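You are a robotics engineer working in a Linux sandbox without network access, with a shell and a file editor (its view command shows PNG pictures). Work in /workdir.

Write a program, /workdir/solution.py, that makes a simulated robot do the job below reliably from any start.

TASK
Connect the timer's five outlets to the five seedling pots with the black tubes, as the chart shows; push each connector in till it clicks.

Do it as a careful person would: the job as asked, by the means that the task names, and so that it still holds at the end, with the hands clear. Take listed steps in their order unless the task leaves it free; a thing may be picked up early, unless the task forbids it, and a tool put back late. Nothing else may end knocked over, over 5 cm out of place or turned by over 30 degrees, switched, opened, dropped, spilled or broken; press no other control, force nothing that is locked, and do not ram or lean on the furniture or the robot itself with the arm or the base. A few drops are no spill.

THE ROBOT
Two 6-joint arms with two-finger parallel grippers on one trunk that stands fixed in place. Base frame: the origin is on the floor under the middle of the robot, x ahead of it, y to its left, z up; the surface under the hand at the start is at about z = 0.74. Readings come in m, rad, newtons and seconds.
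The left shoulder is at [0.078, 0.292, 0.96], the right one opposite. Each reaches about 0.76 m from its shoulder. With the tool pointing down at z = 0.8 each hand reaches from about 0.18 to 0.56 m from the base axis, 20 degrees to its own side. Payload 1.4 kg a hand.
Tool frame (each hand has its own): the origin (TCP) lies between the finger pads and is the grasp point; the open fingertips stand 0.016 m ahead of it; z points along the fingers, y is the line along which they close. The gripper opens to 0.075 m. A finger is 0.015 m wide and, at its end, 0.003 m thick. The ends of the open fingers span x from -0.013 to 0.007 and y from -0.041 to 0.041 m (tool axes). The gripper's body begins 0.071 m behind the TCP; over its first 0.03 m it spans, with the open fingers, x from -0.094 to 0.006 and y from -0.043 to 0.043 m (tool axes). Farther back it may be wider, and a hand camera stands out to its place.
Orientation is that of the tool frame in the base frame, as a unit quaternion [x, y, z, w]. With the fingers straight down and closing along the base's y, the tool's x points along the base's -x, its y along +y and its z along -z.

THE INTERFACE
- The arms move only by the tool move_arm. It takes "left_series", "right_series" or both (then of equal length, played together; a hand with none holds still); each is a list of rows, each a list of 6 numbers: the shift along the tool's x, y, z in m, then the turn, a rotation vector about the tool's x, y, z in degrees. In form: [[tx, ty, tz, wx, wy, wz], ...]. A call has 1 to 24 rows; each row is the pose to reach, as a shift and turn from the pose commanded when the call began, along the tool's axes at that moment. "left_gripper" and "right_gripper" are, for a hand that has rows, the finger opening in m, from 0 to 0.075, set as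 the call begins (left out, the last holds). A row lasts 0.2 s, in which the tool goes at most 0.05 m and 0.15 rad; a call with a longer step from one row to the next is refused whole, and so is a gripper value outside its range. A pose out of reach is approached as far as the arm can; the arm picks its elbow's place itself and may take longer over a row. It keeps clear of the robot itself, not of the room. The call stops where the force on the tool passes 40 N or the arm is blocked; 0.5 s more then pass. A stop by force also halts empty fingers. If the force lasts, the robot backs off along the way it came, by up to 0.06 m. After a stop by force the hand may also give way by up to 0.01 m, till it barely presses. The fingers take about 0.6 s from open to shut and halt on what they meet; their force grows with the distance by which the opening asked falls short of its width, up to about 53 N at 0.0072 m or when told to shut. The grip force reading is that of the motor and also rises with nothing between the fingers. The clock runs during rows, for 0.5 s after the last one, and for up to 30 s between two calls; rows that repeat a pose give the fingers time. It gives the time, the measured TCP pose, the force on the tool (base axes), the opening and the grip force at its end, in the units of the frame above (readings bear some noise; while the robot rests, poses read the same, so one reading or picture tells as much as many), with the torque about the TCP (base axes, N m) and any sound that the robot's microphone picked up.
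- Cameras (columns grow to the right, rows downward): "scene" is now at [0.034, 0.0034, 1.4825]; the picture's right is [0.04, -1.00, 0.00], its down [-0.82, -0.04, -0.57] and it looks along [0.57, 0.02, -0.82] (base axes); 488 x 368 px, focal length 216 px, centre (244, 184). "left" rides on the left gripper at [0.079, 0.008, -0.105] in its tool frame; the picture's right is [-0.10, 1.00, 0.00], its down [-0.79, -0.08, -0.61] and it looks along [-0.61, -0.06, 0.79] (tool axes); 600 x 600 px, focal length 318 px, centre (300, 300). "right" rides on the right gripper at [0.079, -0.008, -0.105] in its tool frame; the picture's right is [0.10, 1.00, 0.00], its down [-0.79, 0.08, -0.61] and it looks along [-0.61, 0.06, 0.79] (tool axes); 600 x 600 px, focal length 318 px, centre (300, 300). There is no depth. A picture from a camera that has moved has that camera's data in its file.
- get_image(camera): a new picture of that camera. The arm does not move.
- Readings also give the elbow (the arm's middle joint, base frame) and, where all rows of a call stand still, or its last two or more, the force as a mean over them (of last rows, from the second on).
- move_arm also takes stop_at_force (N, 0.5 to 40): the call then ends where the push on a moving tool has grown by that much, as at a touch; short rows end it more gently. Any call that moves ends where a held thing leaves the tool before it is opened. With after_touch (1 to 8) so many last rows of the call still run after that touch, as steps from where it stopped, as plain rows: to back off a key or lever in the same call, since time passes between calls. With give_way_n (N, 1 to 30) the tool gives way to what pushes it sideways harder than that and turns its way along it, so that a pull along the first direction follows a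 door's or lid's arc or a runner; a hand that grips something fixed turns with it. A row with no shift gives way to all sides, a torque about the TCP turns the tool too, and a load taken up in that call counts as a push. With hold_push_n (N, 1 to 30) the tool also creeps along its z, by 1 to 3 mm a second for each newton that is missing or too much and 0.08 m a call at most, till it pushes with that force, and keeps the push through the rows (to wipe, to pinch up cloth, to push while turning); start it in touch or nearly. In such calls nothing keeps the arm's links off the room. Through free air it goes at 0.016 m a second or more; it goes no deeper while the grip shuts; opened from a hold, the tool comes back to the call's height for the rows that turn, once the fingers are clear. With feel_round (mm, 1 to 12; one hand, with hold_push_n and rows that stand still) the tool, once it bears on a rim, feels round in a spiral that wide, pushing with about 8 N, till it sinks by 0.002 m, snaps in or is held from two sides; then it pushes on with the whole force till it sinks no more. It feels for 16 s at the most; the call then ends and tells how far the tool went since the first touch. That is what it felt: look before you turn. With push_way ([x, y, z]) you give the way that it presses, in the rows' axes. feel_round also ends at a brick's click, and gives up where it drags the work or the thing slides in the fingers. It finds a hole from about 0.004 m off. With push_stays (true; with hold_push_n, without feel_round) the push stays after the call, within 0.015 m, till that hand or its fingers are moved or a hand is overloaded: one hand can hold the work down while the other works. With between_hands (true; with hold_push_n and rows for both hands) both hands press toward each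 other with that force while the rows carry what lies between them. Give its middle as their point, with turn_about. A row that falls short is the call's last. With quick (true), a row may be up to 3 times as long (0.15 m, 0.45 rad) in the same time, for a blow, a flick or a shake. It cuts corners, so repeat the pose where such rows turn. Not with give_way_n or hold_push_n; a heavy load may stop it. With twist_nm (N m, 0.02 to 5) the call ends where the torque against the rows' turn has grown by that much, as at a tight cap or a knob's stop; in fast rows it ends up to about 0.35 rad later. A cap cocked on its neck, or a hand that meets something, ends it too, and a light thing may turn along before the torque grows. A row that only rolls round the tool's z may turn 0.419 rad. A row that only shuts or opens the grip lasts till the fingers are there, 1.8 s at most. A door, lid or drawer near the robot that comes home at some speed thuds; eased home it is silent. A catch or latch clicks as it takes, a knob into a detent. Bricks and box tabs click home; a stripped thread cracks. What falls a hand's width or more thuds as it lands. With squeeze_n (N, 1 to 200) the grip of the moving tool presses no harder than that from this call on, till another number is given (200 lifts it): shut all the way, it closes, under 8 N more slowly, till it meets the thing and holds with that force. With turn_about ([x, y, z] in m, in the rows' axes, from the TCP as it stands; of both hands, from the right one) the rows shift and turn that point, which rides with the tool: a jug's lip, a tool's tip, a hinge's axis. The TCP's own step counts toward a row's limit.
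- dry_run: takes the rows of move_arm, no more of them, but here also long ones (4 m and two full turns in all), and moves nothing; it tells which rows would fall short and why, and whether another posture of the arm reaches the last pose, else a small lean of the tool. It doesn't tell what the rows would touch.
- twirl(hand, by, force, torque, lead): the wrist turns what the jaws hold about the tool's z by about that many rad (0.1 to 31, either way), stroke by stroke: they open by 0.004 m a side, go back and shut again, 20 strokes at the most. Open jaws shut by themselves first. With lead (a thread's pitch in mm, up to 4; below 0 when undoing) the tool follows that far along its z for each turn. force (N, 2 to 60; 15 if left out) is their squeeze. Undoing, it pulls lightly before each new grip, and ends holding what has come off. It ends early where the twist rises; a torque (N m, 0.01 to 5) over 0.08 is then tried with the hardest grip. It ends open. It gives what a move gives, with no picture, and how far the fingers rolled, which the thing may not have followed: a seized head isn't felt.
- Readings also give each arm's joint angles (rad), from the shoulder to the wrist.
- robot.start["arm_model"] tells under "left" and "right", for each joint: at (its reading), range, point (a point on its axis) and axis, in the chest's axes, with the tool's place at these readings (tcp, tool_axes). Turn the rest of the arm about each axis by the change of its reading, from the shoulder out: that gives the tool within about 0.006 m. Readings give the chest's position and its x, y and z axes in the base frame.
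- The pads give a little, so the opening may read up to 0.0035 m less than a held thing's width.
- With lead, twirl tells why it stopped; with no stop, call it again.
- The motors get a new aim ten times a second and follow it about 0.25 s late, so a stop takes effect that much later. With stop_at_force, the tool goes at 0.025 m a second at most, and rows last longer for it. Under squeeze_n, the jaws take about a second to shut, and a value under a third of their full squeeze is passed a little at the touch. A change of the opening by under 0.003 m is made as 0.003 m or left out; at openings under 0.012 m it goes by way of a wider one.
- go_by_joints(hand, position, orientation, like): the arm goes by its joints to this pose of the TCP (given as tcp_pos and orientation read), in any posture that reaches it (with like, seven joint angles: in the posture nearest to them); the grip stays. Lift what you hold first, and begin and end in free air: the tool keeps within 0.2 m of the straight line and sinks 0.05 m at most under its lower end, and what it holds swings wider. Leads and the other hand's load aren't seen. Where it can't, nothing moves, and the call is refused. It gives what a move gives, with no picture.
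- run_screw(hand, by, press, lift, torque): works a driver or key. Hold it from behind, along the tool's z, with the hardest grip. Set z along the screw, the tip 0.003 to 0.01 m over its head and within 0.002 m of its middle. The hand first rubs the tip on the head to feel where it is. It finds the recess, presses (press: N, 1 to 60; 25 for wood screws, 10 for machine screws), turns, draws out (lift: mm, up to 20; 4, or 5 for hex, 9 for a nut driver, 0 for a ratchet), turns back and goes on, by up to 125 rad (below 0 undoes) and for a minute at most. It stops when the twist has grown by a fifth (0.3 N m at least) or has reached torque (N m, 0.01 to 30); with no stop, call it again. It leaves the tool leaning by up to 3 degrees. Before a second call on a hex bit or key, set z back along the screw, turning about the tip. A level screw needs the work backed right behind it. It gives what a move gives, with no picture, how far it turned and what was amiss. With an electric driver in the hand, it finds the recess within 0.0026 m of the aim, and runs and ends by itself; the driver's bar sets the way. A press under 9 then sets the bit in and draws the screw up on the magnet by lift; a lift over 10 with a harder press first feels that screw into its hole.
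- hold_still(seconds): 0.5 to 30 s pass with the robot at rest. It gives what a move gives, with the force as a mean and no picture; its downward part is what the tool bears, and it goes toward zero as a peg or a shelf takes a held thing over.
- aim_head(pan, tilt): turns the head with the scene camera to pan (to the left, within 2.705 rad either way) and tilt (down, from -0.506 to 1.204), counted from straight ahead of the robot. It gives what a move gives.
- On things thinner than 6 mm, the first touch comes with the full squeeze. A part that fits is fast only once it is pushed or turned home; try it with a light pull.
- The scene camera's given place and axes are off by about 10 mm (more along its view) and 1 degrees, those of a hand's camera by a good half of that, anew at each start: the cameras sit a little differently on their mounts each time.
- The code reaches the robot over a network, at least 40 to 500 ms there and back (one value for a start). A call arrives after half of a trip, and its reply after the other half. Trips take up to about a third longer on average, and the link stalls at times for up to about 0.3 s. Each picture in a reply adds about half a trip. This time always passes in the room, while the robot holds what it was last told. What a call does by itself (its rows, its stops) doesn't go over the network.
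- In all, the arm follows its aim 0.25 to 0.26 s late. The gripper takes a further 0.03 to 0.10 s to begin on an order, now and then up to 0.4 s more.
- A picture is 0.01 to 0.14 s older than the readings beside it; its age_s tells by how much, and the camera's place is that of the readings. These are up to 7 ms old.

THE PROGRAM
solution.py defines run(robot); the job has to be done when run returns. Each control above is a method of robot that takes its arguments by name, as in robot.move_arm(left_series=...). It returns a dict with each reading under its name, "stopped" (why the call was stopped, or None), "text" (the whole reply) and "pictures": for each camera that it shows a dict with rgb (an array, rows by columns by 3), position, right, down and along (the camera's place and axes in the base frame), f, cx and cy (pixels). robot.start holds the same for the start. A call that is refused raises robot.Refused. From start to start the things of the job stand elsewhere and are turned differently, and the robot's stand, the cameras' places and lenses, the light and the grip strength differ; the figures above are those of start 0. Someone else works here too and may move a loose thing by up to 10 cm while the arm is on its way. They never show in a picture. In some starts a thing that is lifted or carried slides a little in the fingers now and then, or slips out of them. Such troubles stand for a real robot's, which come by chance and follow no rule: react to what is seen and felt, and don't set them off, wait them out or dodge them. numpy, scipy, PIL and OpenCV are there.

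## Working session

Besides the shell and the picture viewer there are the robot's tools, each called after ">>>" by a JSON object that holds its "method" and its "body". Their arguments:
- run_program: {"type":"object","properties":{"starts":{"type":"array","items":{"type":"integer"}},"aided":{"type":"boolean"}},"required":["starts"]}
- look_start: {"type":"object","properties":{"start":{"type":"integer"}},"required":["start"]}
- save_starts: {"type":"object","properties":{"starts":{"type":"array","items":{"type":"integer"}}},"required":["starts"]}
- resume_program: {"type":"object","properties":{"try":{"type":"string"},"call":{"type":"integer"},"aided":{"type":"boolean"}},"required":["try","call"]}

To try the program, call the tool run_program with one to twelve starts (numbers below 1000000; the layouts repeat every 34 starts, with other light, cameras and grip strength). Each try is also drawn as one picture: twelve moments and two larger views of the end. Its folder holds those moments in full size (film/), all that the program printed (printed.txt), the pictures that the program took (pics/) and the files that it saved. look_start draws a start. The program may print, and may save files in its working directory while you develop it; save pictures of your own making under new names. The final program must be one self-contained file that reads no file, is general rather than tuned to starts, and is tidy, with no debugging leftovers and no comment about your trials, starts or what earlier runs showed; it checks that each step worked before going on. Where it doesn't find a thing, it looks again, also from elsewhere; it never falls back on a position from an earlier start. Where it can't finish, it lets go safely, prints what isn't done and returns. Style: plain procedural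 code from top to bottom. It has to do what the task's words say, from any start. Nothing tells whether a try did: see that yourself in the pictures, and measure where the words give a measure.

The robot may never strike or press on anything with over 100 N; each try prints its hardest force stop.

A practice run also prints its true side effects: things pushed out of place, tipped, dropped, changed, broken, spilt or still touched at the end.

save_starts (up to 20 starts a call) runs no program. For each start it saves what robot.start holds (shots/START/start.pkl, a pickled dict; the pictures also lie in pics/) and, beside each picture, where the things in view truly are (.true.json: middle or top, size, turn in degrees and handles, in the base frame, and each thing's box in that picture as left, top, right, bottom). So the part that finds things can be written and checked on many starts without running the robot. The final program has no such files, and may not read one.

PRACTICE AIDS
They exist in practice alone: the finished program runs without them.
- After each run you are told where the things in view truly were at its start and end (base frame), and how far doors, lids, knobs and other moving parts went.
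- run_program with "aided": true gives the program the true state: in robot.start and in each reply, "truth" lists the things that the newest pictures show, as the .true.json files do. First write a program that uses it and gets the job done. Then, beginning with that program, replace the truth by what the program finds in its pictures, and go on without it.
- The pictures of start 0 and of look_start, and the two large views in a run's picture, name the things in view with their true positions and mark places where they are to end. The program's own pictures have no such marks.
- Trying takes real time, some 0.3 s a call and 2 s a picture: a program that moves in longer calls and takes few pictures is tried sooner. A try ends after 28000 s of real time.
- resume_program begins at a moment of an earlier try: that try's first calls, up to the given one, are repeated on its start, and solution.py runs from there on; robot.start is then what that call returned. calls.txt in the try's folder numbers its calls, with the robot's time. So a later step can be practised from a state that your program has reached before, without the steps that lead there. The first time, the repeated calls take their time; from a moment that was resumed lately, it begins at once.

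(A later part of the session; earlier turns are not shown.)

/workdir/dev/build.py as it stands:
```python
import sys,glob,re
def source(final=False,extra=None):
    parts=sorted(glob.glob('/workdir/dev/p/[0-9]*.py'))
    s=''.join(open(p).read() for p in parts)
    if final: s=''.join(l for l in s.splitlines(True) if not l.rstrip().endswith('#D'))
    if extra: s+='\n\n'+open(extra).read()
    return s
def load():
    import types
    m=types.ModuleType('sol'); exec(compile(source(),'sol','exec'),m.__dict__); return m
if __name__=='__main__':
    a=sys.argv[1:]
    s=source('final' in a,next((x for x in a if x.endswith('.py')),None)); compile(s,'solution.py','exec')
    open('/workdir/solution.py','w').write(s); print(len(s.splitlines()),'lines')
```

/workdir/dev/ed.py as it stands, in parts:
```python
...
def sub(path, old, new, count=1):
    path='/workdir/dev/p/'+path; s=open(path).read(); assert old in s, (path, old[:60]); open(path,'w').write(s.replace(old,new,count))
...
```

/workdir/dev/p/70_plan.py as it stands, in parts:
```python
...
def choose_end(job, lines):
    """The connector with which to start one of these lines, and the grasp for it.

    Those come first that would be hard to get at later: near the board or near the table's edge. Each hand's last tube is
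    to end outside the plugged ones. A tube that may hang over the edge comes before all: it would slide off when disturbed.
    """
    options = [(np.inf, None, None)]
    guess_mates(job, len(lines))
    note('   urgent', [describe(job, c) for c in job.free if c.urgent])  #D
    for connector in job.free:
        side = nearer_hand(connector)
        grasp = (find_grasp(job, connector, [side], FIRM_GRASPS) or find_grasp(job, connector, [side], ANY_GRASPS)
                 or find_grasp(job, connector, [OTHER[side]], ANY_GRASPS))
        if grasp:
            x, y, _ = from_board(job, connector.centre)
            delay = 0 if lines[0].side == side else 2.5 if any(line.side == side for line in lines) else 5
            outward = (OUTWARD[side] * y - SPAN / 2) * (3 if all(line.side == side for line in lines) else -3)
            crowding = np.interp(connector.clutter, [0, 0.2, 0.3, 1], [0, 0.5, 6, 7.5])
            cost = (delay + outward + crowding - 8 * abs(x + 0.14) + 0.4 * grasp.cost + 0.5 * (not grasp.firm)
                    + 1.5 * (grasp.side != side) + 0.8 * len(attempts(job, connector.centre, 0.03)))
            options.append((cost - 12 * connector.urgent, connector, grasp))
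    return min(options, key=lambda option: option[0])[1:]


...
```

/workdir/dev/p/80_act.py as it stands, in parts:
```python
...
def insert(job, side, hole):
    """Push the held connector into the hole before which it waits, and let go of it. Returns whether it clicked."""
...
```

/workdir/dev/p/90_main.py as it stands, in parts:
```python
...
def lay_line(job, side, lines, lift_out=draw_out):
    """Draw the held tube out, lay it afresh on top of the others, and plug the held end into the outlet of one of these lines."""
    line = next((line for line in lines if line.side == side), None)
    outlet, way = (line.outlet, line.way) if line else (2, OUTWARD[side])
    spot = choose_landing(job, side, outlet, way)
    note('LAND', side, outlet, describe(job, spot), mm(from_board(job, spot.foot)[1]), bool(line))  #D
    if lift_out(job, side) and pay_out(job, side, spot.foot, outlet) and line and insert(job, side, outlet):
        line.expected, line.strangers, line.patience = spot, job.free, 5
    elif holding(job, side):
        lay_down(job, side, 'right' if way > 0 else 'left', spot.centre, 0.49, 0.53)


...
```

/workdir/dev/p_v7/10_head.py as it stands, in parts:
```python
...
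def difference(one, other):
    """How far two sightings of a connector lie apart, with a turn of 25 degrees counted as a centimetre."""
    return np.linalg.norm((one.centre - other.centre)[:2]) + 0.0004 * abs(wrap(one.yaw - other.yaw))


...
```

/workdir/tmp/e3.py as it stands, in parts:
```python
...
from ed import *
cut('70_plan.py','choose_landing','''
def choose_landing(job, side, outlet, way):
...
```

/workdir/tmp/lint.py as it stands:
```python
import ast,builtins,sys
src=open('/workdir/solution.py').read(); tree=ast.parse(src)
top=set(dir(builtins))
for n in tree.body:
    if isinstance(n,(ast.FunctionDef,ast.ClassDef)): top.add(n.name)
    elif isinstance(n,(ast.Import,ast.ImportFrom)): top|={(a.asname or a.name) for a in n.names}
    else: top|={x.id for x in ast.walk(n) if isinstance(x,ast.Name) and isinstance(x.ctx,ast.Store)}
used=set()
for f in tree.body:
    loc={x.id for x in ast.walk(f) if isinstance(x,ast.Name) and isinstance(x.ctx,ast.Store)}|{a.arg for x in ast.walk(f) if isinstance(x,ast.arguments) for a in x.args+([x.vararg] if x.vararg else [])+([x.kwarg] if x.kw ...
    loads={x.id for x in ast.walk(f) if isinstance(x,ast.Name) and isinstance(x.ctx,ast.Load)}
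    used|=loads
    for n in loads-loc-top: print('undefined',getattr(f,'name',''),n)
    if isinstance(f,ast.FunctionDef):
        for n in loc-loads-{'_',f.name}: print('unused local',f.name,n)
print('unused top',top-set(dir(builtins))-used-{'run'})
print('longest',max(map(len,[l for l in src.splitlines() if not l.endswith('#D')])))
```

View /workdir/tmp/a.png

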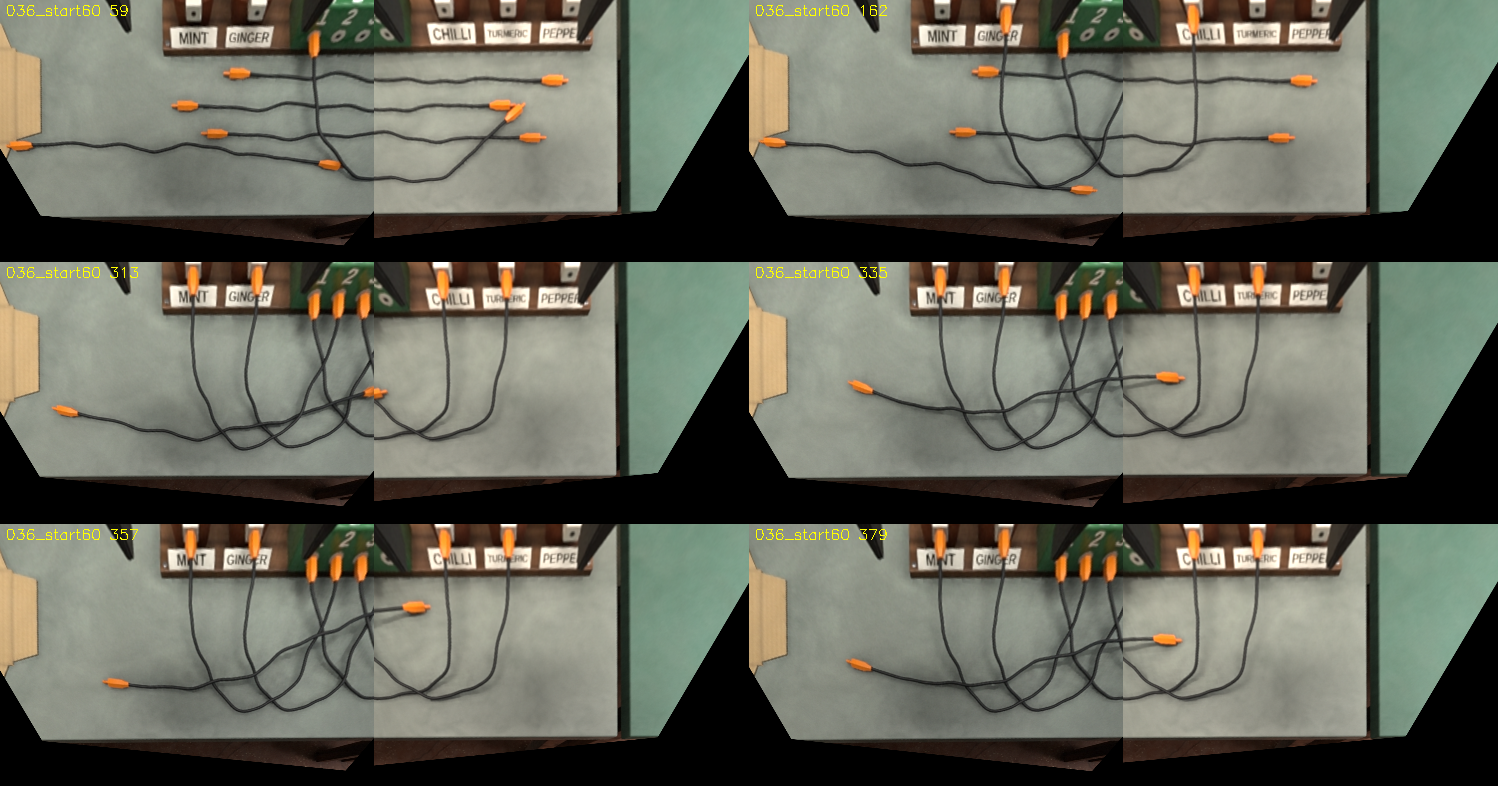

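```bash
cd /workdir && python3 - <<'EOF'
import sys; sys.path.insert(0,'dev')
from ed import sub, cut
sub('70_plan.py','''            crowding = np.interp(connector.clutter, [0, 0.2, 0.3, 1], [0, 0.5, 6, 7.5])
''','''            on_top = job.loose is not None and difference(connector, job.loose) < 0.05
            crowding = 2.5 * connector.clutter + (0 if on_top else np.interp(connector.clutter, [0.2, 0.3], [0, 5]))
''')
sub('90_main.py',"spot.centre, 0.49, 0.53)","spot.centre, 0.58, 0.68)")
EOF
grep -E "INSERT|touch|stroke|push|held ahead|tips" runs/036_start63/log.txt | cut -c1-110 | head -120
```

```text
   tips [224.1686 262.     392.8708 247.5   ] [228.2184 269.9695 393.3214 256.5291]
   tips [213.8378 266.     384.7124 280.5   ] [212.0184 267.1267 379.614  280.4315]
   held ahead -0.7 aside 0.0 above -1.8 score 0.63 call 38
INSERT left 0 t 92.0 call 44
   held ahead -0.7 aside 0.6 above -5.6 score 0.68 call 46
   held ahead -0.5 aside -0.6 above -0.6 score 0.66 call 62
INSERT left 0 t 151.5 call 68
   held ahead -0.5 aside -0.2 above 0.4 score 0.6 call 70
   touch [-1.4 -0.4 -1.4] level 1.7
   stroke [0.7 5. ] drag 0.8 side 0.0 -> [-1.4  0.4  0.8]
   stroke [ 0.7 -1.6] drag 1.9 side 0.0 -> [-2.1  0.9 -4.3]
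   stroke [0.7 5. ] drag 1.2 side 0.0 -> [-1.   1.   0.4]
   stroke [ 2.3 -1.6] drag 2.5 side -0.0 -> [-2.1  2.9 -5.2]
   stroke [3.4 5. ] drag 1.5 side -0.1 -> [-1.3  3.5  1.6]
   stroke [ 2.  -1.6] drag 2.4 side -0.1 -> [-2.3  3.3 -3.7]
   stroke [0. 5.] drag 1.8 side -0.3 -> [-1.7  1.7  2. ]
   stroke [-1.4 -1.6] drag 2.6 side -0.5 -> [-2.4 -0.6 -5.8]
   stroke [-2.8  5. ] drag 1.4 side -0.6 -> [-0.9 -1.8  2.7]
   stroke [-2.  -1.6] drag 2.1 side -0.7 -> [-0.8 -2.1  1.2]
   stroke [-0.3  5. ] drag 2.6 side -0.7 -> [ 1.3 -0.1  3.3]
   push 16 [ 7.2 -0.3 -1.2] snap 0.0124 True
   held ahead 1.0 aside 1.4 above -1.0 score 0.57 call 101
   held ahead -0.3 aside 0.4 above -1.0 score 0.6 call 119
INSERT right 7 t 261.4 call 122
   held ahead -0.3 aside 0.0 above -1.6 score 0.67 call 124
   touch [1.  1.9 2.1] level 1.0
   stroke [-0.7 -2.3] drag 0.8 side 0.0 -> [0.7 1.2 0.3]
   stroke [-0.7  4.3] drag 1.5 side -0.2 -> [ 2.  -0.3  1.1]
   stroke [-0.7 -2.3] drag 2.4 side -0.3 -> [ 2.1 -0.9 -0.2]
   push 16 [8.5 0.3 0.2] snap 0.0124 True
   held ahead 0.2 aside 0.4 above -0.4 score 0.66 call 147
INSERT left 2 t 333.4 call 153
   held ahead 0.2 aside 0.0 above 0.2 score 0.64 call 155
   touch [-0.9 -0.3 -0.2] level 1.6
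   stroke [0.7 4.9] drag 0.8 side 0.0 -> [-0.8 -0.3  1.2]
   stroke [ 0.7 -1.7] drag 1.8 side 0.1 -> [-1.3  2.9 -6.2]
   stroke [0.7 4.9] drag 0.5 side -0.1 -> [-0.7  2.6 -1.2]
   stroke [ 2.3 -1.7] drag 2.2 side -0.4 -> [-1.3  2.6 -5.5]
   stroke [3.4 4.9] drag 1.2 side -0.4 -> [-0.3  2.6  0.7]
   stroke [ 2.  -1.7] drag 2.3 side -0.3 -> [-2.   2.1 -6.4]
   stroke [0.  4.9] drag 1.0 side -0.3 -> [-0.5  1.8  1.2]
   stroke [-1.4 -1.7] drag 2.0 side -0.5 -> [-2.  -1.5 -6. ]
   stroke [-2.8  4.9] drag 0.8 side -0.5 -> [-1.1 -2.4  0.9]
   stroke [-2.  -1.7] drag 1.9 side -0.6 -> [-1.4 -3.3 -4.9]
   stroke [-0.3  4.9] drag 1.1 side -0.4 -> [-0.7 -2.7 -0.9]
   stroke [ 1.2 -1.7] drag 2.6 side -0.1 -> [-1.6  0.8 -6.6]
   held ahead 0.2 aside 0.8 above -0.2 score 0.65 call 174
   touch [-1.2 -1.3  2.3] level 4.1
   stroke [0.7 7.4] drag 0.8 side 0.0 -> [-1.  -0.9  4.1]
   stroke [0.7 0.8] drag 1.7 side 0.2 -> [0.3 1.1 1.1]
   stroke [0.7 7.4] drag 1.7 side 0.1 -> [0.6 0.9 3. ]
   stroke [2.3 0.8] drag 2.6 side 0.1 -> [0.1 1.2 0.9]
   push 16 [ 8.4 -1.3  0.5] snap 0.0124 True
   held ahead -0.2 aside 0.4 above 0.4 score 0.66 call 198
INSERT right 8 t 435.4 call 201
   held ahead -0.2 aside 0.2 above -0.4 score 0.68 call 203
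   touch [2.5 2.8 2.5] level 0.6
   stroke [-0.7 -2.7] drag 0.8 side 0.0 -> [2.4 2.  0.3]
   stroke [-0.7  3.9] drag 1.6 side -0.3 -> [2.6 1.6 4. ]
   stroke [-0.7 -2.7] drag 1.6 side -0.6 -> [ 3.8 -1.   1.3]
   stroke [-2.3  3.9] drag 2.6 side -0.6 -> [ 4.5 -0.5  2.8]
   push 16 [ 7.3  0.1 -0.8] snap 0.0124 True
   held ahead -0.6 aside 0.0 above -1.0 score 0.65 call 227
INSERT left 3 t 499.6 call 232
   held ahead -0.6 aside 0.2 above -0.6 score 0.69 call 234
   held ahead -0.6 aside 0.2 above -0.8 score 0.67 call 236
   touch [ 1.  -1.4  3.9] level 3.5
   stroke [0.7 0.2] drag 0.8 side 0.0 -> [ 0.6 -1.2  2. ]
   stroke [0.7 6.8] drag 1.3 side 0.2 -> [ 1.  -0.4  6.1]
   stroke [0.7 0.2] drag 1.5 side 0.4 -> [ 0.3  3.4 -0.2]
   stroke [2.3 6.8] drag 1.3 side 0.0 -> [1.  3.5 4.8]
   stroke [3.4 0.2] drag 1.9 side -0.1 -> [0.1 3.5 0.9]
   stroke [2.  6.8] drag 2.1 side -0.1 -> [1.5 3.8 6.3]
   stroke [0.  0.2] drag 2.2 side -0.3 -> [-0.7  0.5 -3. ]
   stroke [-1.4  6.8] drag 1.3 side -0.4 -> [1.4 0.4 4.2]
   stroke [-2.8  0.2] drag 2.0 side -0.6 -> [ 2.2 -0.7  2.2]
   stroke [-2.   6.8] drag 2.6 side -0.9 -> [ 2.8 -0.7  4.1]
   push 16 [ 7.8  0.9 -1.4] snap 0.0124 True
   held ahead -2.4 aside -0.2 above -0.6 score 0.66 call 266
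INSERT left 6 t 576.3 call 269
   held ahead -2.4 aside 0.2 above -0.6 score 0.7 call 271
   touch [1.3 0.2 1.3] level 0.9
   stroke [ 0.7 -2.4] drag 0.8 side 0.0 -> [ 2.4 -0.5  1.4]
   stroke [0.7 4.2] drag 1.8 side 0.1 -> [2.1 0.1 2.8]
   stroke [ 0.7 -2.4] drag 2.2 side 0.2 -> [ 1.5 -0.9  0.8]
   push 16 [ 9.1 -0.8  1.5] snap 0.0124 True
   held ahead -0.3 aside 0.2 above -2.2 score 0.68 call 294
INSERT right 4 t 637.1 call 298
   held ahead -0.3 aside -0.2 above -2.6 score 0.67 call 300
   touch [1.8 2.5 4.9] level 0.8
   stroke [-0.7 -2.5] drag 0.8 side 0.0 -> [1.5 2.6 4.3]
   stroke [-0.7  4.1] drag 2.6 side -0.4 -> [ 2.4  3.1 10.2]
   held ahead -0.3 aside -0.4 above -3.6 score 0.67 call 309
   touch [1.5 0.7 7.8] level 3.4
   stroke [-0.7  0.1] drag 0.8 side 0.0 -> [1.5 0.1 3.7]
   stroke [-0.7  6.7] drag 1.8 side -0.1 -> [ 2.   2.4 16.1]
   held ahead -0.3 aside 0.2 above -2.2 score 0.64 call 318
   touch [1.5 0.2 3.5] level -1.6
   stroke [-0.7 -4.9] drag 0.8 side 0.0 -> [ 1.2 -1.8 -3.4]
   stroke [-0.7  1.7] drag 1.2 side 0.1 -> [ 1.6 -0.6  0.5]
   stroke [-0.7 -4.9] drag 1.5 side 0.1 -> [ 2.6 -0.4 -0.9]
   stroke [-2.3  1.7] drag 2.6 side 0.1 -> [ 2.6 -0.1  0.5]
   push 16 [ 8.7 -0.3 -1.2] snap 0.0124 True
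   held ahead 0.3 aside 1.4 above -10.0 score 0.7 call 342
   held ahead -0.3 aside 0.4 above -1.0 score 0.71 call 358
INSERT right 9 t 749.4 call 361
   held ahead -0.3 aside 0.2 above -1.6 score 0.72 call 363
   touch [3.9 0.6 2.1] level 0.2
   stroke [-0.7 -3.1] drag 0.8 side 0.0 -> [ 5.7 -0.2 -0.4]
   stroke [-0.7  3.5] drag 1.5 side -0.1 -> [ 6.4 -0.3  0.6]
   stroke [-0.7 -3.1] drag 2.3 side -0.1 -> [ 5.7 -0.4 -0.6]
   push 16 [8.6 0.1 0.5] snap 0.011 True
   held ahead 0.0 aside -0.8 above 1.8 score 0.6 call 386
INSERT left 1 t 811.5 call 390
   held ahead 0.0 aside 0.0 above 2.0 score 0.53 call 392
   touch [-5.4  1.5 -4.9] level 2.8
   stroke [0.7 6.1] drag 0.8 side 0.0 -> [-5.3 -0.2  1.8]
   stroke [ 0.7 -0.5] drag 1.9 side 0.1 -> [-4.3  0.4 -0. ]
   stroke [0.7 6.1] drag 2.1 side 0.1 -> [-3.4  0.8  2.1]
   stroke [ 2.3 -0.5] drag 2.6 side 0.1 -> [-4.   0.7 -0.5]
```

```bash
cd /workdir && for f in runs/02[5-9]_start*/log.txt runs/03*_start*/log.txt; do grep -H -B3 -A3 "left the tool" $f | grep -E "left the tool|LAND|INSERT|TETHER|held ahead|LOST" | cut -c6-170; done | head -70; echo; grep -l thud runs/02[5-9]_start*/log.txt runs/03*_start*/log.txt; ls -d runs/02[5-9]_start* runs/03*_start* | wc -l
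```

```text
027_start33/log.txt-   held ahead -0.6 aside 0.6 above 0.6 score 0.65 call 198
027_start33/log.txt-LAND left 4 (-155 -452 -1 y-75 c0.00) -392.4 True
027_start33/log.txt:   call 199 t 370.2 ['stopped in row 9 (left hand): the held thing left the tool; the commanded pose is now the measured one']
027_start33/log.txt-   LOST left
027_start33/log.txt-   held ahead -0.3 aside 0.6 above -0.2 score 0.69 call 290
027_start33/log.txt-LAND left 3 (-140 344 -1 y75 c0.00) 383.8 True
027_start33/log.txt:   call 291 t 547.8 ['stopped in row 5 (left hand): the held thing left the tool; the commanded pose is now the measured one']
027_start33/log.txt-   LOST left
033_start55/log.txt:   call 97 t 166.1 ['stopped in row 3 (left hand): the held thing left the tool; the commanded pose is now the measured one']
033_start55/log.txt-   LOST left
036_start66/log.txt-   held ahead -0.4 aside -0.2 above 0.4 score 0.61 call 128
036_start66/log.txt:   call 129 t 219.4 ['stopped in row 7 (right hand): the held thing left the tool; the commanded pose is now the measured one']
036_start66/log.txt-   TETHER 372.9 [0.3, 0.0, 0.5] 0.0
036_start66/log.txt-   LOST right

runs/025_start19/log.txt
runs/025_start7/log.txt
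runs/027_start19/log.txt
runs/031_start19/log.txt
runs/033_start60/log.txt
43
```

```bash
cd /workdir && python3 dev/build.py && python3 tmp/lint.py
```

```text
1383 lines
unused local run None
unused top set()
longest 143
```

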